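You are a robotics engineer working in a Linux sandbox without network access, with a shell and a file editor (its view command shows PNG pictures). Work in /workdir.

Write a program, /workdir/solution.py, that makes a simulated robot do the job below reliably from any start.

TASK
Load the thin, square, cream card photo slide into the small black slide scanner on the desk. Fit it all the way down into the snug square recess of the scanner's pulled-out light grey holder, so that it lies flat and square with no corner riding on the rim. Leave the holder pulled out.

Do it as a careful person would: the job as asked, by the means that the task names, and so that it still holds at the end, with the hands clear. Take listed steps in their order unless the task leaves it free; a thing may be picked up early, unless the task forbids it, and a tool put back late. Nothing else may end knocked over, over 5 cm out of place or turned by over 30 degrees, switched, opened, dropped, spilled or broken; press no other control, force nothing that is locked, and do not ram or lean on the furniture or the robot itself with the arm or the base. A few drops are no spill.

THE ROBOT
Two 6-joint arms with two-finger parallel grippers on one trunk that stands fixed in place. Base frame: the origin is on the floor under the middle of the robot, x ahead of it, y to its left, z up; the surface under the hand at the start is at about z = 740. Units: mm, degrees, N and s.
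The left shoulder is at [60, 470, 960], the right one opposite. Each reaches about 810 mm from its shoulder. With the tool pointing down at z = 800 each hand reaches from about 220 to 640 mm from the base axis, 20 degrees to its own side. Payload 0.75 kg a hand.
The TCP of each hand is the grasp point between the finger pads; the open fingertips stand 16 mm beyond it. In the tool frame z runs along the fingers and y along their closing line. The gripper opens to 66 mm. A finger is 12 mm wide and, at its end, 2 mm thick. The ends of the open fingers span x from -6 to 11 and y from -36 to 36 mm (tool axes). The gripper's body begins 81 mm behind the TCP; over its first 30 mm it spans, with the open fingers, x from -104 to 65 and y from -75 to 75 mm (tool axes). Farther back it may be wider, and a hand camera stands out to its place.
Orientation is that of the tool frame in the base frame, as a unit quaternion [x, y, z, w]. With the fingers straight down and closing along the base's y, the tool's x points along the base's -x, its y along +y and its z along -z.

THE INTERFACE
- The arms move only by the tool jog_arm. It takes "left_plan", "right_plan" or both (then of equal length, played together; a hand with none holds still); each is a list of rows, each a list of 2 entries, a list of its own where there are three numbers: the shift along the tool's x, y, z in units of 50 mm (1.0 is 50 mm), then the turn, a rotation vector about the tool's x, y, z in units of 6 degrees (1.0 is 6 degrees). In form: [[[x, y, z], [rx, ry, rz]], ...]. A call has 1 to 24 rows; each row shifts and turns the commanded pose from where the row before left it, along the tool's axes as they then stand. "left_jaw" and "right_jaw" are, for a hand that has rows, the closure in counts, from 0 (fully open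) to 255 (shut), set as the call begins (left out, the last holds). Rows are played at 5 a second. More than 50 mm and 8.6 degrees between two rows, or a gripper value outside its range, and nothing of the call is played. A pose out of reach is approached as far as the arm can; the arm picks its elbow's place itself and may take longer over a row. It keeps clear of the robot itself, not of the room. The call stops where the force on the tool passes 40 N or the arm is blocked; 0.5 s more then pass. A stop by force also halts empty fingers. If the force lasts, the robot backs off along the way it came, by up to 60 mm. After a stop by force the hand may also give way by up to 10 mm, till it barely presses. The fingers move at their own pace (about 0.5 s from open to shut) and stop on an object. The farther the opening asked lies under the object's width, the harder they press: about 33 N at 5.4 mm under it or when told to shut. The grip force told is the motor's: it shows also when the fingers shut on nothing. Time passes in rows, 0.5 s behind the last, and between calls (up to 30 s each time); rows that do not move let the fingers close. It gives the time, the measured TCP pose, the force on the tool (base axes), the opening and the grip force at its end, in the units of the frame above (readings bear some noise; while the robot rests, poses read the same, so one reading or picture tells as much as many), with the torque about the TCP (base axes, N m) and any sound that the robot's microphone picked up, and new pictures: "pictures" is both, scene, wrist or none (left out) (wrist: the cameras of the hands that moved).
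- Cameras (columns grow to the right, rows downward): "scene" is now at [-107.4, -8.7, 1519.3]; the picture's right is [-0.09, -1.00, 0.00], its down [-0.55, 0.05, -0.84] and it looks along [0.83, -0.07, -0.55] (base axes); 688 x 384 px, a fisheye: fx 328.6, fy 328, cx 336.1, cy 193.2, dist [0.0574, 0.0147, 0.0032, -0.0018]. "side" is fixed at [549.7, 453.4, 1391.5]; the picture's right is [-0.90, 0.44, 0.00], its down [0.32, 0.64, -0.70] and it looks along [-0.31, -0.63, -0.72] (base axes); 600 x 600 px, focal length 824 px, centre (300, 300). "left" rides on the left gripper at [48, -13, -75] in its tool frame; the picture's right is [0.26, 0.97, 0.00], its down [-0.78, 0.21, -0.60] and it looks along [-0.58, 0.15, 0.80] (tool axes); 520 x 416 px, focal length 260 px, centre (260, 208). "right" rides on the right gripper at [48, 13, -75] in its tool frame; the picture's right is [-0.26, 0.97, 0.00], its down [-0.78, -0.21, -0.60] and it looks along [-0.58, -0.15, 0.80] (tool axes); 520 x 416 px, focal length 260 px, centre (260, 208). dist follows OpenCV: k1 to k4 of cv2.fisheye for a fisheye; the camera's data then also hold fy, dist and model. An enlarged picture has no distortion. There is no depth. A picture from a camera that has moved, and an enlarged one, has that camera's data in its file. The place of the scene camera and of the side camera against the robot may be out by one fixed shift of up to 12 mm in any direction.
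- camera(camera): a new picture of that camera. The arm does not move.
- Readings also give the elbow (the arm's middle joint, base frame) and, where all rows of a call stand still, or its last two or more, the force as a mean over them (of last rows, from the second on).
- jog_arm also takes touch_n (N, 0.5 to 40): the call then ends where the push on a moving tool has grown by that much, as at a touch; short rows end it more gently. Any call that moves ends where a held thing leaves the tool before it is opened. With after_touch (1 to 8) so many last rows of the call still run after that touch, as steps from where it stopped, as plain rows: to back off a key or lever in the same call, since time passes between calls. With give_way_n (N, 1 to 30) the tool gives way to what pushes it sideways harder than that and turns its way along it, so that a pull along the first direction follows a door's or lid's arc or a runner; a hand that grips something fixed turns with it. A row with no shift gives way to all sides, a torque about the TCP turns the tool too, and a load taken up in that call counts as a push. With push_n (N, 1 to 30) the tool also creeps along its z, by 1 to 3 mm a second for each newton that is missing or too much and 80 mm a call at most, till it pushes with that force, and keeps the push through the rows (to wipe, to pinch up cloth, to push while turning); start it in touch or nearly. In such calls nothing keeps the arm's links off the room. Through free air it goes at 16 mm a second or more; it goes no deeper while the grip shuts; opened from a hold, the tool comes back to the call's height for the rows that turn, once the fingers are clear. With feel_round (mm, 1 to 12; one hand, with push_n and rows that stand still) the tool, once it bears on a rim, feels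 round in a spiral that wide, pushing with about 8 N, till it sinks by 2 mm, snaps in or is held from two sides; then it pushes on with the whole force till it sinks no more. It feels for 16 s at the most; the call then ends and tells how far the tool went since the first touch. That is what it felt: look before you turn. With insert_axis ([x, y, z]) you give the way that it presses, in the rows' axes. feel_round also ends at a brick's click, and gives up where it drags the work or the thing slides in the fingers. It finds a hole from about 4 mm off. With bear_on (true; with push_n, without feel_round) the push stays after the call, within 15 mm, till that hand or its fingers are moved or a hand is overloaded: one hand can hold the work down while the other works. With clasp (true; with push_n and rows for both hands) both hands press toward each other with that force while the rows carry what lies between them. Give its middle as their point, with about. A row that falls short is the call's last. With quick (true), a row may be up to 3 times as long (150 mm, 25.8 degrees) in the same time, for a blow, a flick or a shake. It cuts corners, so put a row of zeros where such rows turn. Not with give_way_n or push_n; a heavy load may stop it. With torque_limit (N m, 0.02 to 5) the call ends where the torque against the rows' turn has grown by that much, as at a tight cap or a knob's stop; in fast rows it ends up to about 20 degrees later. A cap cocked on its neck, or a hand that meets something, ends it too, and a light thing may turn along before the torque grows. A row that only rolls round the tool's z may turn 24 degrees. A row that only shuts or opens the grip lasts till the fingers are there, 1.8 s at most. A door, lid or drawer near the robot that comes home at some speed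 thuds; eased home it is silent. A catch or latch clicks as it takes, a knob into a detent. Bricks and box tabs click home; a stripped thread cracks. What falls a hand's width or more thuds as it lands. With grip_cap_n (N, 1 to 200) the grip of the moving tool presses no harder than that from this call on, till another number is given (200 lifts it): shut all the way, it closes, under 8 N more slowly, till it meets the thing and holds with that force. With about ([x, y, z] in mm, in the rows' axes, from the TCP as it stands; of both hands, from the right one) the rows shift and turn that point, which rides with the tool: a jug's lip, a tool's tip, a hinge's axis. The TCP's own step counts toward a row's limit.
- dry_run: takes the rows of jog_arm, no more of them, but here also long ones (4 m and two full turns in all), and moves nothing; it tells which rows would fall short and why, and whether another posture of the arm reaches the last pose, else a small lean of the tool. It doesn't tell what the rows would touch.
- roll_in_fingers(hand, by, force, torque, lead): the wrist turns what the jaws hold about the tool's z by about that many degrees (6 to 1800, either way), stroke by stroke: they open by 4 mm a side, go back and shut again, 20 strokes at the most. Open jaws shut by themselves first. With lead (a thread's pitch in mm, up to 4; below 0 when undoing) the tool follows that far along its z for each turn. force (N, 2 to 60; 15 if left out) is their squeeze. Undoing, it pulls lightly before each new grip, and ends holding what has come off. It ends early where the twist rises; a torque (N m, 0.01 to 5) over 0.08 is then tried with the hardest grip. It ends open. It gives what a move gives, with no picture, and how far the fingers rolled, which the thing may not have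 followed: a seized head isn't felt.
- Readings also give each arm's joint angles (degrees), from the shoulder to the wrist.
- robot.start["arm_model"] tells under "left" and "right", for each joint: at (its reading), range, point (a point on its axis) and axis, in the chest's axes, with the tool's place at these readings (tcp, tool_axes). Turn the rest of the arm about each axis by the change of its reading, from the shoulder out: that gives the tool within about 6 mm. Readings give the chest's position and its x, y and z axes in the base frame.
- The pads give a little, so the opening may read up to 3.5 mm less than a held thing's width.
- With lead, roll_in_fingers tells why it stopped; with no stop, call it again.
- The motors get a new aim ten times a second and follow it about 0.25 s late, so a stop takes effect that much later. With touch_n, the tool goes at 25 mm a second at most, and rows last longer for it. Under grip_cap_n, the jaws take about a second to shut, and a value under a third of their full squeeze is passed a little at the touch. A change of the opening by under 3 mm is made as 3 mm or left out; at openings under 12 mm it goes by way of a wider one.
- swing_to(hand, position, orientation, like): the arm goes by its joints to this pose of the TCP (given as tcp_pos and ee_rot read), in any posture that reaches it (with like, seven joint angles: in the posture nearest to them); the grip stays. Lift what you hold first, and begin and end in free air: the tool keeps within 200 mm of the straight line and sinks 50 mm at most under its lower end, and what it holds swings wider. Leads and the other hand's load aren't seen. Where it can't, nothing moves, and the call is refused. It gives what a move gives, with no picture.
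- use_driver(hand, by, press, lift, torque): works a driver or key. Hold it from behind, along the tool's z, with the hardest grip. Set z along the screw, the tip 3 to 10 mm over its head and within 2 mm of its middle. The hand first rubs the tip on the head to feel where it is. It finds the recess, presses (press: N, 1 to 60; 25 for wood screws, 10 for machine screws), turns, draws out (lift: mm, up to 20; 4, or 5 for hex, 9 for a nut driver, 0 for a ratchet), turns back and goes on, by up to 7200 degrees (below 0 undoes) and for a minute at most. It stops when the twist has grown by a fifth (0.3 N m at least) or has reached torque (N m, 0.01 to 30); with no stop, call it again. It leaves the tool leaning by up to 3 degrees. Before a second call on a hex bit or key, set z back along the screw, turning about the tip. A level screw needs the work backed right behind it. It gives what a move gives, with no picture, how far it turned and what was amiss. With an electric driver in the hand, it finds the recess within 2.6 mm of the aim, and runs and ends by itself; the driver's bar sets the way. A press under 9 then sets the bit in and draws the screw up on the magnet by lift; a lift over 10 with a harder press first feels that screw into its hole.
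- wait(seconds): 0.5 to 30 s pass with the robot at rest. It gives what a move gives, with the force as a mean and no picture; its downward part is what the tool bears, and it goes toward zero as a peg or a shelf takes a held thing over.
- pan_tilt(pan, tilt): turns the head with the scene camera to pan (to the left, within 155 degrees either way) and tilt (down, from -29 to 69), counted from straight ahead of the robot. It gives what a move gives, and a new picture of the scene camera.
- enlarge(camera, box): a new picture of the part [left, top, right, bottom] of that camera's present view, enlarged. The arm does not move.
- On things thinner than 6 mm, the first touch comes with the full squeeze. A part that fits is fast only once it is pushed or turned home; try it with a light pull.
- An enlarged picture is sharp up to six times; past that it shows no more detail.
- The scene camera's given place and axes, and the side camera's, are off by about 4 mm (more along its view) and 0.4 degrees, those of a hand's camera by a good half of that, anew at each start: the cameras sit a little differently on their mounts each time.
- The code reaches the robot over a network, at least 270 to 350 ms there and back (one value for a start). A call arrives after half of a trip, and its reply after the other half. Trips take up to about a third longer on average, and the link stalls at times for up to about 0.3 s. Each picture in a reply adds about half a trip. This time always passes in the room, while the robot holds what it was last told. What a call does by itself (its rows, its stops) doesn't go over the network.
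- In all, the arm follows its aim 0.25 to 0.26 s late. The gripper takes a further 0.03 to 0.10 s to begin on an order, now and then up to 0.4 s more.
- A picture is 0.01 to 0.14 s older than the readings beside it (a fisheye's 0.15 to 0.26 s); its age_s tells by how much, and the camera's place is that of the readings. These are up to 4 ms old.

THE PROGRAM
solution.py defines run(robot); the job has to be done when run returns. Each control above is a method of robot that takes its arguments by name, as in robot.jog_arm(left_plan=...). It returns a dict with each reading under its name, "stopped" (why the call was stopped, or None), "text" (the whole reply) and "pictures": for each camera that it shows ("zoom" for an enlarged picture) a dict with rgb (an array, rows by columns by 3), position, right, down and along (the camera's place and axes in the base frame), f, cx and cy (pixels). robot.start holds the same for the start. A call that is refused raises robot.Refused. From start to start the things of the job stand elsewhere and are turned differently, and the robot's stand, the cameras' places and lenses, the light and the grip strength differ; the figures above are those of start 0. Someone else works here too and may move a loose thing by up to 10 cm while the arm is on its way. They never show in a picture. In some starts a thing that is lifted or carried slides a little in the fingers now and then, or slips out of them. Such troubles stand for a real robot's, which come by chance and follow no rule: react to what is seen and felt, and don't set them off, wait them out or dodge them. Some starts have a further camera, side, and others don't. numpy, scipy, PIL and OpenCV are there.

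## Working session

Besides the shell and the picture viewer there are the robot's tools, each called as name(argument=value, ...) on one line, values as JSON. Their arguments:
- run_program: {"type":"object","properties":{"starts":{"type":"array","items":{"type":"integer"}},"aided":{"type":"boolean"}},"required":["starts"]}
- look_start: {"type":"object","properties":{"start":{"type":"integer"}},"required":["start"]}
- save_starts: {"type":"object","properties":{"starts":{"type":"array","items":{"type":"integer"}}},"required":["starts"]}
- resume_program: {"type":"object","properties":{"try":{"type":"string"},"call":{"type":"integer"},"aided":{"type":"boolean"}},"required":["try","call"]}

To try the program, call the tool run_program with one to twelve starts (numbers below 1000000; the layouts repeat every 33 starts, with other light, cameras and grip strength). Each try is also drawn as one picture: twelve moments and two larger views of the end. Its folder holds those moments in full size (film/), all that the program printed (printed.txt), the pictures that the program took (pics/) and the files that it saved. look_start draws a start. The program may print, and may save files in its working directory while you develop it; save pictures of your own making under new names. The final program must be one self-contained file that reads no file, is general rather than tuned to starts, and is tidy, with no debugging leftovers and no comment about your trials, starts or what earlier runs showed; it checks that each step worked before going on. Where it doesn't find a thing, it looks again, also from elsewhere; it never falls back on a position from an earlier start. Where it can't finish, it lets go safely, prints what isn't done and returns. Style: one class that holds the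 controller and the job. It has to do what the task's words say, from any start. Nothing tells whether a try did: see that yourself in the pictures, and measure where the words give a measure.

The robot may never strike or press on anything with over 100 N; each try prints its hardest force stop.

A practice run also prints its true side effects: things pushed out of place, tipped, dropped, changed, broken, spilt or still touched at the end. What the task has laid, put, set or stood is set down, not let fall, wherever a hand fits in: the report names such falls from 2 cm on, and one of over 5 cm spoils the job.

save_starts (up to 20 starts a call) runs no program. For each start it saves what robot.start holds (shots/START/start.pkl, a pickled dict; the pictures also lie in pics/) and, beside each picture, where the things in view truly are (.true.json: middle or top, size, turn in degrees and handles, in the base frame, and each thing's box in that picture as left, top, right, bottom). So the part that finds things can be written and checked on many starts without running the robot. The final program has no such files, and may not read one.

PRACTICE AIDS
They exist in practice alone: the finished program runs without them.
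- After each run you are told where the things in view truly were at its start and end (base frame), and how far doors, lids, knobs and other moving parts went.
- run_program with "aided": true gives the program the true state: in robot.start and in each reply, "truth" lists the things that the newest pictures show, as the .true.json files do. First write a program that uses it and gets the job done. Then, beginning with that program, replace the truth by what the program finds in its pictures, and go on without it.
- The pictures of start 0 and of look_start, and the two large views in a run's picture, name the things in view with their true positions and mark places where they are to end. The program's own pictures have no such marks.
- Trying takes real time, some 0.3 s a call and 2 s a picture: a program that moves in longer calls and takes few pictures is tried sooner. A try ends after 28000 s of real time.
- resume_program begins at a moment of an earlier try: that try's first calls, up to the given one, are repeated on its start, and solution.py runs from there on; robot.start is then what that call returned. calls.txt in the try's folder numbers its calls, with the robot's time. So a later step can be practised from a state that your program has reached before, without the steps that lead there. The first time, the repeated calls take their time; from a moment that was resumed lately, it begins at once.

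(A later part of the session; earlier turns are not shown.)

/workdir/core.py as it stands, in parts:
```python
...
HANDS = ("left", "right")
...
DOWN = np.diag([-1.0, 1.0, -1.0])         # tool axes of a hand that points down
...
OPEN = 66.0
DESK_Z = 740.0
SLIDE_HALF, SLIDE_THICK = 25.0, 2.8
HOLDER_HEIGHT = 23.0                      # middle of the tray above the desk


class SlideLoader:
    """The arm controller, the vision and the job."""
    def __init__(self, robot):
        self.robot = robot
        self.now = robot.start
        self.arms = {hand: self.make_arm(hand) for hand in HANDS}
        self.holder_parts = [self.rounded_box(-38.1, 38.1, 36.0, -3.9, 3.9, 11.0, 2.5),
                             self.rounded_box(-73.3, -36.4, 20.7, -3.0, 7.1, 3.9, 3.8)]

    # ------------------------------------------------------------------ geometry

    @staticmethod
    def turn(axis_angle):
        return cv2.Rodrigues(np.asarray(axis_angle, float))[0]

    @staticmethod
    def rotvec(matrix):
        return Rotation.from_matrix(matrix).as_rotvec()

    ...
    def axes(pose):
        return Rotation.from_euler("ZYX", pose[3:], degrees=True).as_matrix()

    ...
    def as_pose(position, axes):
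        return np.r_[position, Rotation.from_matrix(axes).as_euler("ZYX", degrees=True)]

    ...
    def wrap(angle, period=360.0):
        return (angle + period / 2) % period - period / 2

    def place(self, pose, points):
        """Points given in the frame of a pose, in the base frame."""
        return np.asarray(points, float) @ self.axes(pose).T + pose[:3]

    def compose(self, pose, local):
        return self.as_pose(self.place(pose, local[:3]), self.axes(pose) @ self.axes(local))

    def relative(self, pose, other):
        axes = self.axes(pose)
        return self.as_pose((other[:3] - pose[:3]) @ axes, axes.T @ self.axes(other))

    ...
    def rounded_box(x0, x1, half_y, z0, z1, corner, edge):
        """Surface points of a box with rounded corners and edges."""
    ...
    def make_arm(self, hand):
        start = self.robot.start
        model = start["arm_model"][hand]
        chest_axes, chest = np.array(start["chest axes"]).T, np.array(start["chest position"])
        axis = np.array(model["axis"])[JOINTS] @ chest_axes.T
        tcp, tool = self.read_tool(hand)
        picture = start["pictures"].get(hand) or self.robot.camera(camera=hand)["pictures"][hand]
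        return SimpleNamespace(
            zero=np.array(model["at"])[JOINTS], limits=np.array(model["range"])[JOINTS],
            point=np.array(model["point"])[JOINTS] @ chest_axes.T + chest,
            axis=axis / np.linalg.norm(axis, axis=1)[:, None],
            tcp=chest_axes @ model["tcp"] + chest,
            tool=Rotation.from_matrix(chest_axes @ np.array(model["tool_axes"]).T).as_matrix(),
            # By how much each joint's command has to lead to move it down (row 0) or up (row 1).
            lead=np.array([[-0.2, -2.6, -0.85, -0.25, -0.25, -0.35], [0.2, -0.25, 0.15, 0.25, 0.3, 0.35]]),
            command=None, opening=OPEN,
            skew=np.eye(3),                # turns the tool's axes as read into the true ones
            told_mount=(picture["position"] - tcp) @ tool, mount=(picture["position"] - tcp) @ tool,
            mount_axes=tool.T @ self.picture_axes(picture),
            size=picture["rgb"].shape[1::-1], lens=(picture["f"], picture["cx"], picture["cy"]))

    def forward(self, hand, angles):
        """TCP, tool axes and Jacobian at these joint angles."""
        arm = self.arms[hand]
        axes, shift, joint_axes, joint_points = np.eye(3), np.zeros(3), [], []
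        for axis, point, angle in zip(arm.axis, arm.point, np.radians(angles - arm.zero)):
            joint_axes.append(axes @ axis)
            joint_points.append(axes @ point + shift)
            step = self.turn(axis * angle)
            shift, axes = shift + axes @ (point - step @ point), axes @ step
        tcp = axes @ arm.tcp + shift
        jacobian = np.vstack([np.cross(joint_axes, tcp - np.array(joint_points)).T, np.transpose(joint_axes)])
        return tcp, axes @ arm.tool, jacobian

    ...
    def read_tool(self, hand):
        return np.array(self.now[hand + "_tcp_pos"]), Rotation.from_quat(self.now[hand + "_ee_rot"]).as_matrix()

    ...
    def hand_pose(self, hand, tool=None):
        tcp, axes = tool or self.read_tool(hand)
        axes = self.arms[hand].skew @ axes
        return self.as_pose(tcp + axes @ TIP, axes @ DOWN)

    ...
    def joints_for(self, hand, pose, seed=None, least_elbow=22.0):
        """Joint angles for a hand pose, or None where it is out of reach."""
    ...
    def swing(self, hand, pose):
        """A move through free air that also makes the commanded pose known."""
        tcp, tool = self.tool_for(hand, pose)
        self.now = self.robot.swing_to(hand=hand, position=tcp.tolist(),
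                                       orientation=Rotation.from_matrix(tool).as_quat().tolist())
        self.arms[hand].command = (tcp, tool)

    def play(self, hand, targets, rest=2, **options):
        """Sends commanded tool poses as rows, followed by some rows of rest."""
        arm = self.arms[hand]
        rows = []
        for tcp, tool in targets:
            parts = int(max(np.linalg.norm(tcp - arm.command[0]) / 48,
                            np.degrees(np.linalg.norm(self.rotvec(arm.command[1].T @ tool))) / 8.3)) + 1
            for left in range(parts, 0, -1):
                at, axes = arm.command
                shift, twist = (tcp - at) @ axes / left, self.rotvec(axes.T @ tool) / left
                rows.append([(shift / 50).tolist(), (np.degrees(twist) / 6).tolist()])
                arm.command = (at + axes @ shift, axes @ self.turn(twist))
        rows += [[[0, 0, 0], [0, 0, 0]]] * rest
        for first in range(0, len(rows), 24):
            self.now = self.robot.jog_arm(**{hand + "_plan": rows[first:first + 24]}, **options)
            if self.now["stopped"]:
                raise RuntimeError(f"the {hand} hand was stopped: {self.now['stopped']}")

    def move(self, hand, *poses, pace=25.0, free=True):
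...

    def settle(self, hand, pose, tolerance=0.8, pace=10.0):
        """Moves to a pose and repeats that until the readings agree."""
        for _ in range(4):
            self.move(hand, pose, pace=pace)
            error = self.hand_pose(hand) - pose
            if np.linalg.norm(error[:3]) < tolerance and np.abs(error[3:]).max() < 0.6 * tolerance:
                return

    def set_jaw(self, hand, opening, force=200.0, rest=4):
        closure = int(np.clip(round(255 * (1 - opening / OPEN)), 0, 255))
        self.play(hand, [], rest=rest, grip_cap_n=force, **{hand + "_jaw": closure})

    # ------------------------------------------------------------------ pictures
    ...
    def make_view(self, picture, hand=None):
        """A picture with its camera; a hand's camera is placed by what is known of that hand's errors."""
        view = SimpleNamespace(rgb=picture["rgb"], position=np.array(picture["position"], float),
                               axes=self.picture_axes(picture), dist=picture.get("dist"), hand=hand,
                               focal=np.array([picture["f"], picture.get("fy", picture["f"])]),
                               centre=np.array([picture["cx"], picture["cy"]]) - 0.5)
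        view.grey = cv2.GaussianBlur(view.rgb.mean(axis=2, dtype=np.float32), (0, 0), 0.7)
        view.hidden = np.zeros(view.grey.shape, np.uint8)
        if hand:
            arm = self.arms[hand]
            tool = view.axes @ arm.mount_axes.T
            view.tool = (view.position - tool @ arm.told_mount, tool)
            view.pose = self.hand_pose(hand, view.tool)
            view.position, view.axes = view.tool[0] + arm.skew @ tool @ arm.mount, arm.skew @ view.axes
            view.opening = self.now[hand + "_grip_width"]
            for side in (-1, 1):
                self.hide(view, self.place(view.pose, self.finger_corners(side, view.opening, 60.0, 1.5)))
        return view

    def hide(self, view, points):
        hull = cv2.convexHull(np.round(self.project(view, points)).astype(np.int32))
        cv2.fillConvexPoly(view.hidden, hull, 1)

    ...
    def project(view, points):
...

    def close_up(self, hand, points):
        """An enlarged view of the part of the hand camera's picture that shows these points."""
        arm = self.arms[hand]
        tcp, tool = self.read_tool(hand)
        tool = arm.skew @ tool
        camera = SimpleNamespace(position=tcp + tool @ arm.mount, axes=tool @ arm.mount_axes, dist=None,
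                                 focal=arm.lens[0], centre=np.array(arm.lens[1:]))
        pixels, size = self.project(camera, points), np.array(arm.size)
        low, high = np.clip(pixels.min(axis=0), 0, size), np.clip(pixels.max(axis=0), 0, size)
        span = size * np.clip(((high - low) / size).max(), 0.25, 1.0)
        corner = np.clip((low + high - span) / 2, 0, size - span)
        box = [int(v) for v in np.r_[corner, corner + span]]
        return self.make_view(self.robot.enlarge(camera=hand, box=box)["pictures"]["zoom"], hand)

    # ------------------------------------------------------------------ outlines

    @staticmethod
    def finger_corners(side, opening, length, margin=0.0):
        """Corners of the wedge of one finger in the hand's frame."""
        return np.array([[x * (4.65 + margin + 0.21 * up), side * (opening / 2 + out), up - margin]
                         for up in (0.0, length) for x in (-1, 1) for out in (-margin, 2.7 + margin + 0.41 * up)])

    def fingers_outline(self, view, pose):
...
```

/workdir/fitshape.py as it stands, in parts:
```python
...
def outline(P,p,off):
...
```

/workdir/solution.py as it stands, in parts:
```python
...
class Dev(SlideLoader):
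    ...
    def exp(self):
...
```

View /workdir/pics/a.png

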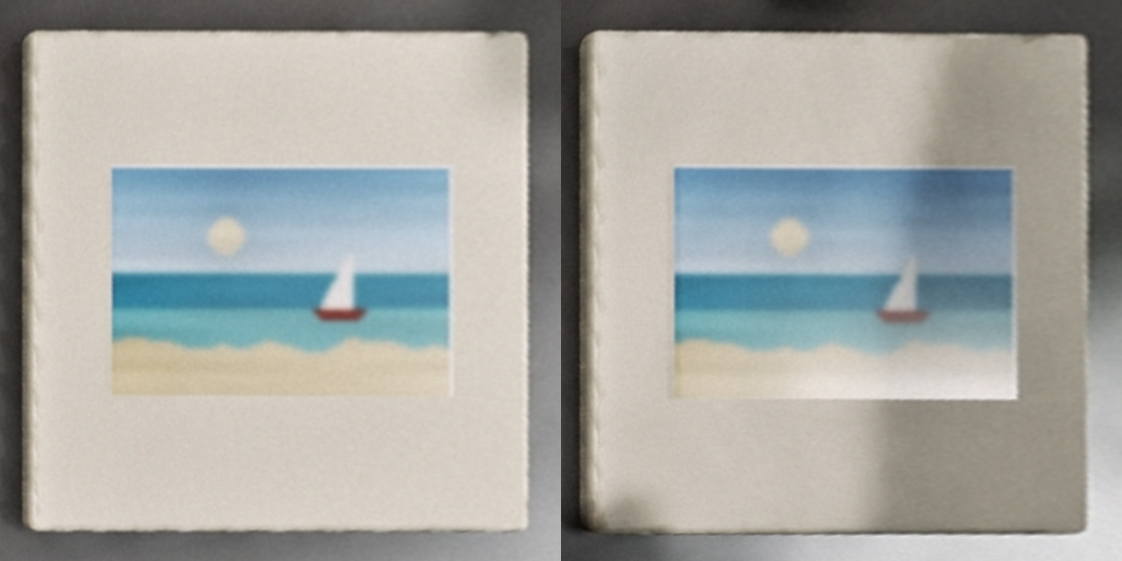

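```bash
cd /workdir; python3 - <<'E'
s=open('core.py').read()
head=s[:s.index('    # ------------------------------------------------------------------ outlines')]
head=head.replace('''HOLDER_HEIGHT = 23.0                      # middle of the tray above the desk
''','''SQUEEZE = 6.0                             # N, light enough for a card
GREY, WARM = 0, 1                         # channels in which edges are sought: brightness, red less blue

# The holder's frame has its origin in the middle of the tray and x towards the scanner.
TRAY_HEIGHT = 23.0                        # of that origin above the desk
RECESS = np.array([32.0, 29.0])           # half sizes
FLOOR_Z, RIM_Z, TAB_Z = -1.0, 4.5, 7.1
SCANNER_BOX = ((40, -55, -23), (150, 55, 92))
HOLDER_BOXES = (((-38, -36, -5), (38, 36, RIM_Z)), ((-74, -21, -4), (-36, 21, TAB_Z)))
''')
head=head.replace('''                             self.rounded_box(-73.3, -36.4, 20.7, -3.0, 7.1, 3.9, 3.8)]
''','''                             self.rounded_box(-73.3, -36.4, 20.7, -3.0, 7.1, 3.9, 3.8)]
        self.slide = SimpleNamespace(name="slide", outline=self.slide_outline, height=SLIDE_THICK,
                                     box=(-25, 25, 25), turns=(0, 90, 180, 270), reversed_edge=0.5)
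        self.holder = SimpleNamespace(name="holder", outline=self.holder_outline, height=TRAY_HEIGHT,
                                      box=(-74, 38, 36), turns=(0,), reversed_edge=0.0)
        self.loader = None                 # the hand that reaches the holder
        self.lean = None                   # by how much its fingers have to point forward there
        self.holder_pose = None
        self.holder_skew = None
        self.clutter = np.zeros((0, 2))    # places on the desk that are not bare
''')
head=head.replace("command=None, opening=OPEN,","command=None, calibrated=False, parked=False,\n            held=None,                     # the slide's pose in the hand's frame while it is held")
head=head.replace('''        view.grey = cv2.GaussianBlur(view.rgb.mean(axis=2, dtype=np.float32), (0, 0), 0.7)
        view.hidden = np.zeros(view.grey.shape, np.uint8)
''','''        colour = view.rgb.astype(np.float32)
        view.channels = (cv2.GaussianBlur(colour.mean(axis=2), (0, 0), 0.7),
                         cv2.GaussianBlur(colour[..., 0] - colour[..., 2], (0, 0), 1.0))
        view.hidden = np.zeros(colour.shape[:2], np.uint8)
''')
head=head.replace('''        self.arms[hand].command = (tcp, tool)
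''','''        self.arms[hand].command, self.arms[hand].parked = (tcp, tool), False
''')
head=head.replace('''        arm = self.arms[hand]
        rows = []
''','''        arm = self.arms[hand]
        rows, arm.parked = [], False
''')
head=head.replace('''            if self.now["stopped"]:
                raise''','''            if self.now["stopped"]:
                arm.command = None
                raise''')
head=head.replace('''    def settle(self, hand, pose, tolerance=0.8, pace=10.0):
        """Moves to a pose and repeats that until the readings agree."""
        for _ in range(4):
            self.move(hand, pose, pace=pace)
            error = self.hand_pose(hand) - pose
            if np.linalg.norm(error[:3]) < tolerance and np.abs(error[3:]).max() < 0.6 * tolerance:
                return

    def set_jaw(self, hand, opening, force=200.0, rest=4):
        closure = int(np.clip(round(255 * (1 - opening / OPEN)), 0, 255))
        self.play(hand, [], rest=rest, grip_cap_n=force, **{hand + "_jaw": closure})
''','''    def touch_down(self, hand, pose, deepest):
        """Lowers the hand to a pose and on below it, until the soft arm stays behind on what it meets."""
        self.move(hand, pose, pace=4.0, free=False)
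        aim = pose[2]
        while self.hand_pose(hand)[2] - aim < 1.8:
            aim -= 2.5
            if aim < pose[2] - deepest:
                raise RuntimeError(f"the {hand} hand met nothing where it should have")
            tcp, tool = self.arms[hand].command
            self.play(hand, [(tcp - [0, 0, 2.5], tool)])

    def set_jaw(self, hand, opening, rest=5):
        closure = int(np.clip(round(255 * (1 - opening / OPEN)), 0, 255))
        self.play(hand, [], rest=rest, grip_cap_n=SQUEEZE, **{hand + "_jaw": closure})

    def grips_slide(self, hand):
        return abs(self.now[hand + "_grip_width"] - 2 * SLIDE_HALF) < 2.5 and self.now[hand + "_gripper_force"] > 1.5

    def rise(self, hand):
        """Takes the hand straight up to where it can pass over the scanner."""
        tcp, tool = self.read_tool(hand)
        arm = self.arms[hand]
        if tcp[2] < TRAVEL_Z - 20:
            arm.command = start, axes = arm.command or (tcp, tool)
            lift = np.array([0, 0, TRAVEL_Z + 25 - tcp[2]])
            inward = (arm.point[0] - tcp) * [0.04, 0.04, 0]
            self.play(hand, [(start + share * lift + share ** 3 * inward, axes) for share in np.linspace(0.1, 1, 10)])

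    def travel(self, hand, pose):
        """Takes an empty hand over everything on the desk to a high pose, with the other hand out of the way."""
        self.park(HANDS[1 - HANDS.index(hand)])
        self.rise(hand)
        self.swing(hand, pose)

    def park(self, hand):
        arm = self.arms[hand]
        if not arm.parked:
            self.rise(hand)
            self.swing(hand, np.array([340.0, 0.8 * arm.point[0][1], 990.0, 0, 0, 0]))
            arm.parked = True
''')
head=head.replace("DESK_Z = 740.0\n","DESK_Z = 740.0\nTRAVEL_Z = DESK_Z + 160.0                 # fingertips this high pass over the scanner\n")
head=head.replace('''    def close_up(self, hand, points):
        """An enlarged view of the part of the hand camera's picture that shows these points."""
''','''    def wide_view(self, hand):
        return self.make_view(self.robot.camera(camera=hand)["pictures"][hand], hand)

    def close_up(self, hand, points):
        """An enlarged view of the part of the hand camera's picture that shows these points."""
''')
open('head.txt','w').write(head)
E
cat > vision.txt <<'E'
    # ------------------------------------------------------------------ outlines
    # An outline gives points in the frame of a thing, the normals in the picture that lead from them
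    # to the brighter (or warmer) side, the channel of each and its weight in a fit.

    @staticmethod
    def finger_corners(side, opening, length, margin=0.0):
        """Corners of the wedge of one finger in the hand's frame."""
        return np.array([[x * (4.65 + margin + 0.21 * up), side * (opening / 2 + out), up - margin]
                         for up in (0.0, length) for x in (-1, 1) for out in (-margin, 2.7 + margin + 0.41 * up)])

    def lines_outline(self, view, pose, lines):
        """The outline made of straight lines: (start, end, way to the bright side, points, channel, weight)."""
        parts = []
        for start, end, bright, count, channel, weight in lines:
            first, last, aside = self.project(view, self.place(pose, [start, end, np.add(start, bright)]))
            normal = np.array([last[1] - first[1], first[0] - last[0]]) / (np.linalg.norm(last - first) + 1e-9)
            parts.append((np.linspace(start, end, count), np.tile(normal * np.sign(normal @ (aside - first)), (count, 1)),
                          np.full(count, channel), np.full(count, weight)))
        return [np.concatenate(column) for column in zip(*parts)]

    def fingers_outline(self, view, pose):
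        lines = []
        for side in (-1, 1):
            corners = self.finger_corners(side, view.opening, 20.0)
            for a, b, bright in ((1, 5, (-1, side, -1)), (0, 2, (0, 0, -1)), (2, 6, (1, -side, 0))):
                inset = 0.12 * (corners[b] - corners[a])
                lines.append((corners[a] + inset, corners[b] - inset, bright, 14, GREY, 1.0))
        return self.lines_outline(view, pose, lines)

    def slide_outline(self, view, pose):
        """The mount's edges and those of the blue part of its picture, about the middle of the upper face."""
        camera = (view.position - pose[:3]) @ self.axes(pose)
        lines = [((-15, -11.25, 0), (15, -11.25, 0), (0, -1, 0), 18, WARM, 1.0),
                 ((-15, -0.7, 0), (3, -0.7, 0), (0, -1, 0), 10, WARM, 0.3),
                 ((-16.9, -10, 0), (-16.9, 4.5, 0), (-1, 0, 0), 12, WARM, 1.0),
                 ((16.9, -10, 0), (16.9, 4.5, 0), (1, 0, 0), 12, WARM, 1.0)]
        for out in np.array([[1.0, 0, 0], [0, 1.0, 0], [-1.0, 0, 0], [0, -1.0, 0]]):
            # Where a side face shows, either of its two edges may be the stronger one.
            side_shows = camera @ out > SLIDE_HALF + 0.1 * camera[2]
            middle = out * SLIDE_HALF - [0, 0, SLIDE_THICK / 2 if side_shows else 0.4]
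            along = 22.5 * np.cross([0, 0, 1.0], out)
            lines.append((middle - along, middle + along, -out, 24, GREY, 0.15 if side_shows else 1.0))
        return self.lines_outline(view, pose, lines)

    def holder_outline(self, view, pose):
        """The silhouette of the tray and its tab."""
        hulls = []
        for part in self.holder_parts:
            pixels = self.project(view, self.place(pose, part)).astype(np.float32)
            order = cv2.convexHull(pixels, returnPoints=False)[:, 0]
            order = np.r_[order, order[0]]
            hulls.append((part[order], pixels[order]))
        points, normals = [], []
        for (corners, pixels), (_, other) in zip(hulls, hulls[::-1]):
            length = np.r_[0, np.cumsum(np.linalg.norm(np.diff(corners[:, :2], axis=0), axis=1) + 1e-6)]
            gap = 0.02 * np.ptp(other, axis=0).max()
            for along in np.arange(0, length[-1], 1.8):
                i = np.searchsorted(length, along, "right") - 1
                share = (along - length[i]) / (length[i + 1] - length[i])
                step = pixels[i + 1] - pixels[i]
                if cv2.pointPolygonTest(other, (pixels[i] + share * step).tolist(), True) < -gap:
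                    points.append(corners[i] + share * (corners[i + 1] - corners[i]))
                    normals.append(np.array([-step[1], step[0]]) / (np.linalg.norm(step) + 1e-9))
        return np.reshape(points, (-1, 3)), np.reshape(normals, (-1, 2)), np.full(len(points), GREY), np.ones(len(points))

    # ------------------------------------------------------------------ measuring

    @staticmethod
    def visible(view, pixels):
        height, width = view.hidden.shape
        column, row = np.round(pixels[..., 0]).astype(int), np.round(pixels[..., 1]).astype(int)
        inside = (column >= 2) & (column < width - 2) & (row >= 2) & (row < height - 2)
        return inside & (view.hidden[np.clip(row, 0, height - 1), np.clip(column, 0, width - 1)] == 0)

    @staticmethod
    def sample(image, pixels):
        return map_coordinates(image, [pixels[..., 1], pixels[..., 0]], order=1, mode="nearest")

    def fit(self, view, outline, guess, spread, reaches=(3.5, 2.0, 1.2, 0.9), reversed_edge=0.0):
        """Fits an outline to the edges of a view, looking for them within ever smaller reaches (mm).

        The pose is held near the guess by the spread of each of its parts.  The result tells which share
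        of the outline is in sight and, in all and for each channel, which share of that lies on an edge.
        """
        pose, spread = np.array(guess, float), np.asarray(spread, float)
        scale = view.focal[0] / max((pose[:3] - view.position) @ view.axes[:, 2], 30.0)
        noise = max(0.2 * scale, 0.4)
        for reach in reaches:
            points, normals, channels, weights = outline(view, pose)
            width = max(reach * scale, 2.0)
            offsets = np.linspace(-width, width, int(8 * width) + 1)
            across = self.project(view, self.place(pose, points))[:, None] + offsets[:, None] * normals[:, None]
            seen = self.visible(view, across[:, [0, len(offsets) // 2, -1]]).all(axis=1)
            if seen.sum() < 15:
                return SimpleNamespace(pose=pose, seen=0.0, support=0.0, by_channel=(0.0, 0.0))
            points, normals, channels, weights, across = (a[seen] for a in (points, normals, channels, weights, across))
            along = 1.5 * normals[:, None, ::-1] * [1, -1]
            profile = np.choose(channels[:, None], [np.mean([self.sample(image, across + k * along) for k in (-1, 0, 1)], 0)
                                                    for image in view.channels])
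            rise = 4 * gaussian_filter1d(profile, 3.0, axis=1, order=1, mode="nearest")
            rise = np.maximum(rise, -reversed_edge * (channels[:, None] == GREY) * rise)
            best = (rise * np.exp(-0.5 * (offsets / width) ** 2)).argmax(axis=1)
            rows = np.arange(len(best))
            edges, trust = across[rows, best], np.clip((rise[rows, best] - 1.0) / 2.0, 0.0, 1.0)

            def misses(at):
                return np.sum((self.project(view, self.place(at, points)) - edges) * normals, axis=1)

            slopes = np.transpose([(misses(pose + 0.01 * e) - misses(pose)) / 0.01 for e in np.eye(6)])
            for cutoff in np.geomspace(max(width / 2, noise), max(width / 5, noise), 5):
                miss, cutoffs = misses(pose), cutoff / np.sqrt(weights)
                weight = trust / (1 + (miss / cutoffs) ** 2) ** 2 / (3 * cutoffs) ** 2
                pose -= np.linalg.solve(slopes.T * weight @ slopes + np.diag(spread ** -2.0),
                                        slopes.T * weight @ miss + (pose - guess) / spread ** 2)
        good = (np.abs(misses(pose)) < 2 * noise / np.sqrt(weights)) & (trust > 0.4)
        return SimpleNamespace(pose=pose, seen=seen.mean(), support=good.mean(), edges=edges, good=good,
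                               by_channel=[good[channels == c].sum() / max(np.sum(channels == c), 1) for c in (GREY, WARM)])

    def from_above(self, view, image, z, middle, half, cell):
        """An image of a view redrawn on a level plane, and where that plane is in sight."""
        steps = np.arange(-half, half + 1) * cell
        x, y = np.meshgrid(middle[0] + steps, middle[1] + steps)
        pixels = self.project(view, np.stack([x, y, np.full_like(x, z)], -1)).astype(np.float32)
        scale = view.focal[0] / np.linalg.norm(np.r_[middle[:2], z] - view.position)
        smooth = cv2.GaussianBlur(image, (0, 0), max(0.4 * cell * scale, 0.3))
        flat = cv2.remap(smooth, pixels[..., 0], pixels[..., 1], cv2.INTER_LINEAR, borderMode=cv2.BORDER_REPLICATE)
        return flat, cv2.erode(self.visible(view, pixels).astype(np.uint8), np.ones((3, 3))) > 0

    def match(self, view, thing, middle, radius, yaws, cell, count=1):
        """Scores and flat poses, within a radius of a point, at which an outline best lies on a view's edges."""
        inner, half = int(radius / cell), int((radius + 85) / cell)
        slopes = []
        for image, faint in zip(view.channels, (2.0, 1.0)):
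            flat, seen = self.from_above(view, image, middle[2], middle, half, cell)
            slope = np.stack(np.gradient(cv2.GaussianBlur(flat, (0, 0), 1.0))[::-1], -1)
            slopes.append(slope * (seen / (np.linalg.norm(slope, axis=-1) + faint))[..., None])
        agreement = {}
        for sector in range(24):
            way = np.array([np.cos(sector * np.pi / 12), np.sin(sector * np.pi / 12)], np.float32)
            for channel, slope in enumerate(slopes):
                lead = slope @ way
                agreement[channel, sector] = np.maximum(lead, -0.5 * thing.reversed_edge * lead) if channel == GREY else lead
        above = SimpleNamespace(position=np.array([0, 0, 2000.0]), axes=DOWN @ np.diag([-1.0, -1, 1]), dist=None,
                                focal=2000.0, centre=np.zeros(2))
        points, normals, channels, _ = (a[::2] for a in thing.outline(above, np.zeros(6)))
        bearings = np.degrees(np.arctan2(-normals[:, 1], normals[:, 0]))
        scores = []
        for yaw in yaws:
            corners = np.round(points @ self.turn([0, 0, np.radians(yaw)]).T / cell).astype(int) + half - inner
            sectors = np.round((bearings + yaw) / 15).astype(int) % 24
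            scores.append(sum(agreement[channel, sector][row:row + 2 * inner + 1, column:column + 2 * inner + 1]
                              for (column, row, _), channel, sector in zip(corners, channels, sectors)))
        best_yaw, score = np.argmax(scores, axis=0), np.max(scores, axis=0) / len(points)
        found = []
        for _ in range(count):
            row, column = np.unravel_index(score.argmax(), score.shape)
            spot = middle[:2] + (np.array([column, row]) - inner) * cell
            found.append((score[row, column], np.r_[spot, middle[2], self.wrap(yaws[best_yaw[row, column]]), 0, 0]))
            cv2.circle(score, (int(column), int(row)), int(min(25, radius / 3) / cell), -1.0, -1)
        return found

    def spot(self, view, thing, middle, radius):
        """Places where a thing may be in a wide view, however it is turned, each with a score."""
        found = []
        for score, guess in self.match(view, thing, np.r_[middle[:2], DESK_Z + thing.height], radius,
                                       np.arange(0, 360, 6), 3.0, count=3):
            if score > 0.35:
                result = self.fit(view, thing.outline, guess, [15, 15, 15, 8, 3, 3], (6.0, 4.0, 2.5, 1.5))
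                if result.seen > 0.45 and result.support > 0.6:
                    found.append((score * result.support, result.pose))
        return sorted(found, key=lambda entry: -entry[0])

    def locate(self, view, thing, guess, slack, tilt, least_seen=0.4):
        """The fit of a thing that is expected within a slack (mm) and a tilt (degrees) of a guess, or None."""
        yaws = np.add.outer(thing.turns, guess[3] + np.arange(-15, 16, 3)).ravel()
        spread = [10, 10, min(slack, 15), 10, tilt, tilt]
        results = []
        for _, start in self.match(view, thing, guess[:3], slack, yaws, 1.5, count=2) + [(0, guess)]:
            result = self.fit(view, thing.outline, start, spread, reversed_edge=thing.reversed_edge)
            if result.support < 0.85:
                again = self.fit(view, thing.outline, start, spread, (8.0, 5.0, 3.5, 2.0, 1.2, 0.9), thing.reversed_edge)
                result = max(result, again, key=lambda r: r.support * r.seen)
            if result.seen > least_seen and result.support > 0.6:
                results.append(result)
                if result.support > 0.85:
                    break
        return max(results, key=lambda r: r.support, default=None)

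    def footprint(self, thing, pose, margin):
        x0, x1, half_y = thing.box
        return self.place(pose, [[x, y, 0] for x in (x0 - margin, x1 + margin) for y in (-half_y - margin, half_y + margin)])

    def level(self, view, pose):
        """Corrects the hand's skew by a thing that is known to lie level, and gives that thing's true pose."""
        fix = self.turn(np.cross(self.axes(pose)[:, 2], [0, 0, 1.0]))
        self.arms[view.hand].skew = fix @ self.arms[view.hand].skew
        wrist = view.tool[0]
        view.position, view.axes = wrist + fix @ (view.position - wrist), fix @ view.axes
        view.pose = self.hand_pose(view.hand, view.tool)
        return self.as_pose(wrist + fix @ (pose[:3] - wrist), fix @ self.axes(pose)) * [1, 1, 1, 1, 0, 0]

    def measure(self, hand, thing, guess, slack, tilt):
        """The pose of a thing that lies level, from an enlarged view, or None."""
        view = self.close_up(hand, self.footprint(thing, guess, slack))
        result = self.locate(view, thing, guess, slack, tilt)
        return None if result is None else self.level(view, result.pose)

    def calibrate(self, hand):
        """Finds where the hand's camera sits against the open fingertips, unless that is known."""
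        arm = self.arms[hand]
        if arm.calibrated or self.now[hand + "_grip_width"] < OPEN - 2:
            return
        view = self.close_up(hand, self.place(self.hand_pose(hand), [[x, y, 0] for x in (-16, 16) for y in (-48, 48)]))
        view.hidden[:] = 0
        points, normals, _, _ = self.fingers_outline(view, view.pose)
        shifts = np.mgrid[-7.5:7.6:0.75, -7.5:7.6:0.75, -7.5:7.6:1.5].reshape(3, -1).T
        pixels = self.project(view, self.place(view.pose, points) + shifts[:, None])
        image, step = np.log(view.channels[GREY] + 10), 0.008 * view.focal[0] * normals
        contrast = np.minimum(self.sample(image, pixels + step) - self.sample(image, pixels - step), 0.4)
        guess = view.pose + np.r_[shifts[contrast.mean(axis=1).argmax()], 0, 0, 0]
        result = self.fit(view, self.fingers_outline, guess, [3, 3, 3, 1e-3, 1e-3, 1e-3], (1.5, 1.0, 0.7))
        if result.support > 0.75:
            arm.mount = arm.mount - (result.pose - view.pose)[:3] @ self.axes(view.pose) @ DOWN
            arm.calibrated = True

    def note_clutter(self, view, slide):
        """Notes where, around the slide, a view shows something more colourful than the bare desk."""
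        half, cell = 70, 5.0
        flat, seen = self.from_above(view, view.rgb.astype(np.float32), DESK_Z + 7, slide, half, cell)
        tint = flat / (flat.sum(axis=2, keepdims=True) + 60)
        tint -= tint.mean(axis=2, keepdims=True)
        rows, columns = np.nonzero(seen & (np.linalg.norm(tint - np.median(tint[seen], axis=0), axis=2) > 0.15))
        places = slide[:2] + (np.stack([columns, rows], 1) - half) * cell
        self.clutter = places[np.linalg.norm(places - slide[:2], axis=1) > 32]

E
cat > job.txt <<'E'
    # ------------------------------------------------------------------ planning

    def above(self, thing, lean, back=0.0, lift=0.0, turn=0.0, short=0.0):
        """The hand's pose over a thing: short of it, lifted, turned, leaning and drawn back along the fingers."""
        pose = self.compose(thing, np.array([-short, 0, lift, turn, -lean, 0]))
        return self.compose(pose, np.array([0, 0, back, 0, 0, 0]))

    def reach(self, hand, *poses):
        """How far the elbow stays bent at the worst of these poses; 0 if one is out of reach."""
        angles = [self.joints_for(hand, pose) for pose in poses]
        return min(0.0 if a is None or abs(a[5]) > 160 else a[2] for a in angles)

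    def hand_points(self, opening):
        """Points on the parts of the hand that could meet something, in the hand's frame."""
        fingers = [np.linspace(*self.finger_corners(side, opening, 80.0).reshape(2, 4, 3), 17).reshape(-1, 3)
                   for side in (-1, 1)]
        plates = [np.mgrid[x0:x1:10j, -half:half:12j, z:z:1j].reshape(3, -1).T
                  for x0, x1, half, z in ((-30, 35, 75, 92), (30, 108, 35, 97), (-62, -30, 28, 78))]
        return np.vstack(fingers + plates)

    def clearance(self, points, holder, boxes=(SCANNER_BOX, *HOLDER_BOXES)):
        """The least distance of these points from the scanner and its holder."""
        local = (points - holder[:3]) @ self.axes(holder)
        return min(np.linalg.norm(local - np.clip(local, *box), axis=-1).min() for box in boxes)

    def clutter_distance(self, points):
        if not len(self.clutter):
            return np.inf
        return np.linalg.norm(self.clutter[:, None] - np.atleast_2d(points)[:, :2], axis=-1).min()

    def plan_grasp(self, hand, slide, holder, leans, least_elbow):
        """The best turn and lean with which this hand can take the slide by two edges, or None."""
        body, options = self.hand_points(OPEN), []
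        tips = body[body[:, 2] < 16]
        for turn in self.slide.turns:
            yaw = abs(self.wrap(slide[3] + turn))
            for lean in leans if yaw < 140 else ():
                poses = [self.above(slide, lean, back, -SLIDE_THICK, turn) for back in (0, 10, 20, 35, 50, 75, 100)]
                room = min(min(self.clearance(self.place(pose, body), holder) for pose in poses),
                           self.clutter_distance(self.place(poses[0], tips)))
                elbow = self.reach(hand, poses[0], poses[-1]) if room > 5 else 0
                if elbow > least_elbow:
                    cost = yaw / 45 + abs(lean - leans[0]) / 8 + max(0, 55 - elbow) / 6 + max(0, 22 - room) / 3
                    options.append((cost, turn, lean))
        return min(options)[1:] if options else None

    def plan_loading(self, hand, holder, least_elbow):
        """The least lean with which this hand reaches into the recess, or None."""
        for lean in range(12, 37, 3):
            if self.reach(hand, self.above(holder, lean), self.above(holder, lean, lift=20)) > least_elbow:
                return lean
        return None

    def plan_staging(self, hand, slide, holder, lean):
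        """A bare spot between the slide and the holder where this hand can lay it for the loading hand."""
        spots = [self.compose(holder, np.array([x, y, 0, 0, 0, 0.0]))
                 for x in range(-220, -59, 20) for y in range(-200, 201, 20)]
        spots.sort(key=lambda spot: np.linalg.norm((spot - slide)[:2]) + 1.2 * np.linalg.norm((spot - holder)[:2]))
        for spot in spots:
            spot[2] = slide[2]
            lay, take = (self.above(spot, angle, lift=-SLIDE_THICK) for angle in (lean, self.lean))
            if (self.clearance(self.place(take, self.hand_points(OPEN)), holder) > 30
                    and self.clutter_distance(spot) > 75 and spot[0] > 240
                    and self.reach(self.loader, take) > 58 and self.reach(hand, lay) > 48):
                return spot
        raise RuntimeError("there is no spot that both hands reach")

    def vantage(self, hand, place, yaw=None):
        """A high pose from which this hand's camera looks at a place, or None."""
        out = place[:2] - self.arms[hand].point[0][:2]
        heading = np.degrees(np.arctan2(out[1], out[0]))
        for angle in ([] if yaw is None else [yaw]) + [heading / 2, heading]:
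            for lean in (8, 16, 24, 32):
                pose = self.above(np.r_[place[:2], DESK_Z, angle, 0, 0], lean, (TRAVEL_Z - DESK_Z) / np.cos(np.radians(lean)))
                if self.reach(hand, pose) > 36:
                    return pose
        return None

    # ------------------------------------------------------------------ searching

    def survey(self, with_start):
        """Yields ever more views of the desk: those of the start, of the head, and of the hands from many places."""
        if with_start:
            yield self.start_views
        for hand in HANDS:
            self.park(hand)
        self.now = self.robot.pan_tilt(pan=0, tilt=52)
        scene = self.make_view(self.now["pictures"]["scene"])
        views = [scene]
        for y in (-170, 230):
            corners = self.project(scene, [[x, y + side, DESK_Z] for x in (180, 700) for side in (-260, 260)])
            box = np.clip([corners.min(axis=0), corners.max(axis=0)], 0, scene.hidden.shape[::-1])
            views.append(self.make_view(self.robot.enlarge(camera="scene", box=box.astype(int).ravel().tolist())["pictures"]["zoom"]))
        yield views
        for x in (240.0, 400.0):
            for hand, ys in (("right", (-20, -180, -340)), ("left", (120, 280, 440))):
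                for y in ys:
                    pose = np.array([x, y, 940.0, 0, 0, 0])
                    if self.reach(hand, pose) > 25:
                        self.travel(hand, pose)
                        yield [self.wide_view(hand)]

    def candidates(self, thing, with_start):
        """Yields places where a thing seems to be, the likeliest of each round of views first."""
        for views in self.survey(with_start):
            found = [entry for view in views for entry in self.spot(view, thing, np.array([420.0, 50.0]), 500)]
            tried = []
            for _, pose in sorted(found, key=lambda entry: -entry[0]):
                if len(tried) < 3 and all(np.linalg.norm((pose - other)[:2]) > 70 for other in tried):
                    tried.append(pose)
                    yield pose

    def find_holder(self):
        """Finds the holder, chooses the hand that is to load it and measures it with that hand."""
        for guess in self.candidates(self.holder, with_start=self.holder_pose is None):
            guess = guess * [1, 1, 0, 1, 0, 0] + [0, 0, DESK_Z + TRAY_HEIGHT, 0, 0, 0]
            plans = [(self.plan_loading(hand, guess, 30), np.linalg.norm(guess[:3] - self.arms[hand].point[0]), hand)
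                     for hand in HANDS]
            plans = sorted(plan for plan in plans if plan[0] is not None)
            if plans and self.visit_holder(plans[0][2], guess, plans[0][0]):
                return
        raise RuntimeError("the scanner's holder was not found")

    def visit_holder(self, hand, guess, lean):
        pose = self.above(guess, lean + 3, back=150, short=25)
        if not self.reach(hand, pose):
            return False
        self.travel(hand, pose)
        self.calibrate(hand)
        sightings = self.spot(self.wide_view(hand), self.holder, guess, 130)
        holder = self.measure(hand, self.holder, sightings[0][1], 15, 5.0) if sightings else None
        for back in (80, 35):
            lean = None if holder is None else self.plan_loading(hand, holder, 38)
            if lean is None:
                return False
            self.move(hand, self.above(holder, lean, back, short=35), pace=15.0)
            self.calibrate(hand)
            holder = self.measure(hand, self.holder, holder, 15, 3.0)
        if holder is None:
            return False
        self.loader, self.lean = hand, self.plan_loading(hand, holder, 38) or lean
        self.holder_pose, self.holder_skew = holder, self.arms[hand].skew
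        return True

    def choose_hand(self, slide):
        """The hand that is to take the slide, and its grasp as far as it can be planned yet."""
        plan = self.plan_grasp(self.loader, slide, self.holder_pose, [self.lean], 46)
        if plan:
            return self.loader, plan
        hands = sorted(HANDS, key=lambda hand: np.linalg.norm(slide[:3] - self.arms[hand].point[0]))
        for hand in hands:
            plan = self.plan_grasp(hand, slide, self.holder_pose, FERRY_LEANS, 33)
            if plan:
                return hand, plan
        return hands[0], None

    def visit_slide(self, guess, hand=None):
        """Looks at a place from above.  Gives the hand, and the slide and the holder as it sees them, or None."""
        guess = guess * [1, 1, 0, 1, 0, 0] + [0, 0, DESK_Z + SLIDE_THICK, 0, 0, 0]
        chosen, plan = self.choose_hand(guess)
        hand = hand or chosen
        pose = self.vantage(hand, guess, self.wrap(guess[3] + plan[0]) if plan and hand == chosen else None)
        if pose is None:
            return None
        self.travel(hand, pose)
        self.calibrate(hand)
        view = self.wide_view(hand)
        for _, sighting in self.spot(view, self.slide, guess, 150)[:2]:
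            self.note_clutter(view, sighting)
            holders = [pose for _, pose in self.spot(view, self.holder, self.holder_pose, 60)
                       if abs(self.wrap(pose[3] - self.holder_pose[3])) < 15]
            slide = self.measure(hand, self.slide, sighting, 15, 5.0)
            if slide is not None:
                if not holders:
                    return hand, slide, self.holder_pose
                flat = np.array([1, 1, 0, 1, 0, 0])
                offset = self.relative(sighting * flat, holders[0] * flat) + [0, 0, TRAY_HEIGHT - SLIDE_THICK, 0, 0, 0]
                offset = self.compose(np.r_[0, 0, 0, 90 * round((sighting[3] - slide[3]) / 90), 0, 0], offset)
                return hand, slide, self.compose(slide, offset)
        return None

    def find_slide(self, hint):
        """Finds the slide, first where it was last known to be."""
        seen = None if hint is None else self.visit_slide(hint)
        guesses = self.candidates(self.slide, with_start=hint is None)
        while seen is None:
            guess = next(guesses, None)
            if guess is None:
                raise RuntimeError("the slide was not found")
            seen = self.visit_slide(guess)
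        return seen

    # ------------------------------------------------------------------ handling

    def pick(self, hand, slide, holder, turn, lean):
        """Closes in on the slide by sight, sets the fingertips on the desk beside it and pinches its edges."""
        arm = self.arms[hand]
        yaw = slide[3] + turn
        high = self.hand_pose(hand)
        high[3:] = self.above(slide, lean, turn=turn)[3:]
        high[:2] = self.above(slide, lean, 100, turn=turn)[:2]
        way = [high] if self.reach(hand, high) > 25 else []
        for back in (95, 45, 16):
            self.move(hand, *way, self.above(slide, lean, back, -SLIDE_THICK, turn), pace=min(25.0, back / 2))
            self.calibrate(hand)
            way, seen = [], self.measure(hand, self.slide, slide, 20 if back > 50 else 12, 3.0 if back > 50 else 1.5)
            if seen is None:
                raise RuntimeError("the slide is no longer where it was")
            slide, turn = seen, 90 * round((yaw - seen[3]) / 90)
            self.hint = slide
        if not arm.calibrated:
            raise RuntimeError(f"the {hand} fingertips could not be made out")
        self.touch_down(hand, self.above(slide, lean, lift=-2.5, turn=turn), 8.0)
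        arm.held = self.relative(self.hand_pose(hand), slide) * [1, 0, 1, 1, 1, 1]
        self.set_jaw(hand, 0, rest=10)
        if not self.grips_slide(hand):
            raise RuntimeError("the fingers did not close on the slide's edges")
        pose = self.hand_pose(hand) + [0, 0, 8, 0, 0, 0]
        self.move(hand, pose, pace=4.0)
        if self.clearance(self.footprint(self.slide, slide, 0) + [0, 0, 22], holder, HOLDER_BOXES) < 25:
            side = np.sign(self.relative(holder, slide)[1])
            self.move(hand, pose + np.r_[self.axes(holder) @ [-10, 25 * side, 0], 0, 0, 0], pace=8.0)
        self.check_grip(hand)
        return slide

    def check_grip(self, hand, view=None):
        """Makes sure that the slide is in the fingers and measures how it sits there."""
        arm = self.arms[hand]
        if not self.grips_slide(hand):
            raise RuntimeError("the slide has slipped out of the fingers")
        view = view or self.close_up(hand, self.footprint(self.slide, self.compose(self.hand_pose(hand), arm.held), 10))
        guess = self.compose(view.pose, arm.held)
        result = self.locate(view, self.slide, guess, 12, 6.0)
        if result is None:
            raise RuntimeError("the slide cannot be made out in the fingers")
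        arm.held = self.relative(view.pose, result.pose)
        self.hide(view, self.footprint(self.slide, result.pose, 2.5))

    def holding(self, hand, target):
        """The hand's pose that puts the held slide square on a target pose."""
        held = self.arms[hand].held
        square = self.compose(held, np.array([0, 0, 0, -90.0 * round(held[3] / 90), 0, 0]))
        return self.compose(target, self.relative(square, np.zeros(6)))

    def carry(self, hand, target, holder):
        """Carries the slide low over the desk to a pose, round the scanner if that is in the way."""
        start, end = self.hand_pose(hand), self.holding(hand, target)
        start[2] += target[2] - self.compose(start, self.arms[hand].held)[2]
        body = np.vstack([self.hand_points(2 * SLIDE_HALF), self.footprint(self.slide, self.arms[hand].held, 0)])
        for detour in (0, 40, 80, 120):
            middle = (start + end) / 2 - np.r_[self.axes(holder)[:, 0] * detour, 0, 0, 0]
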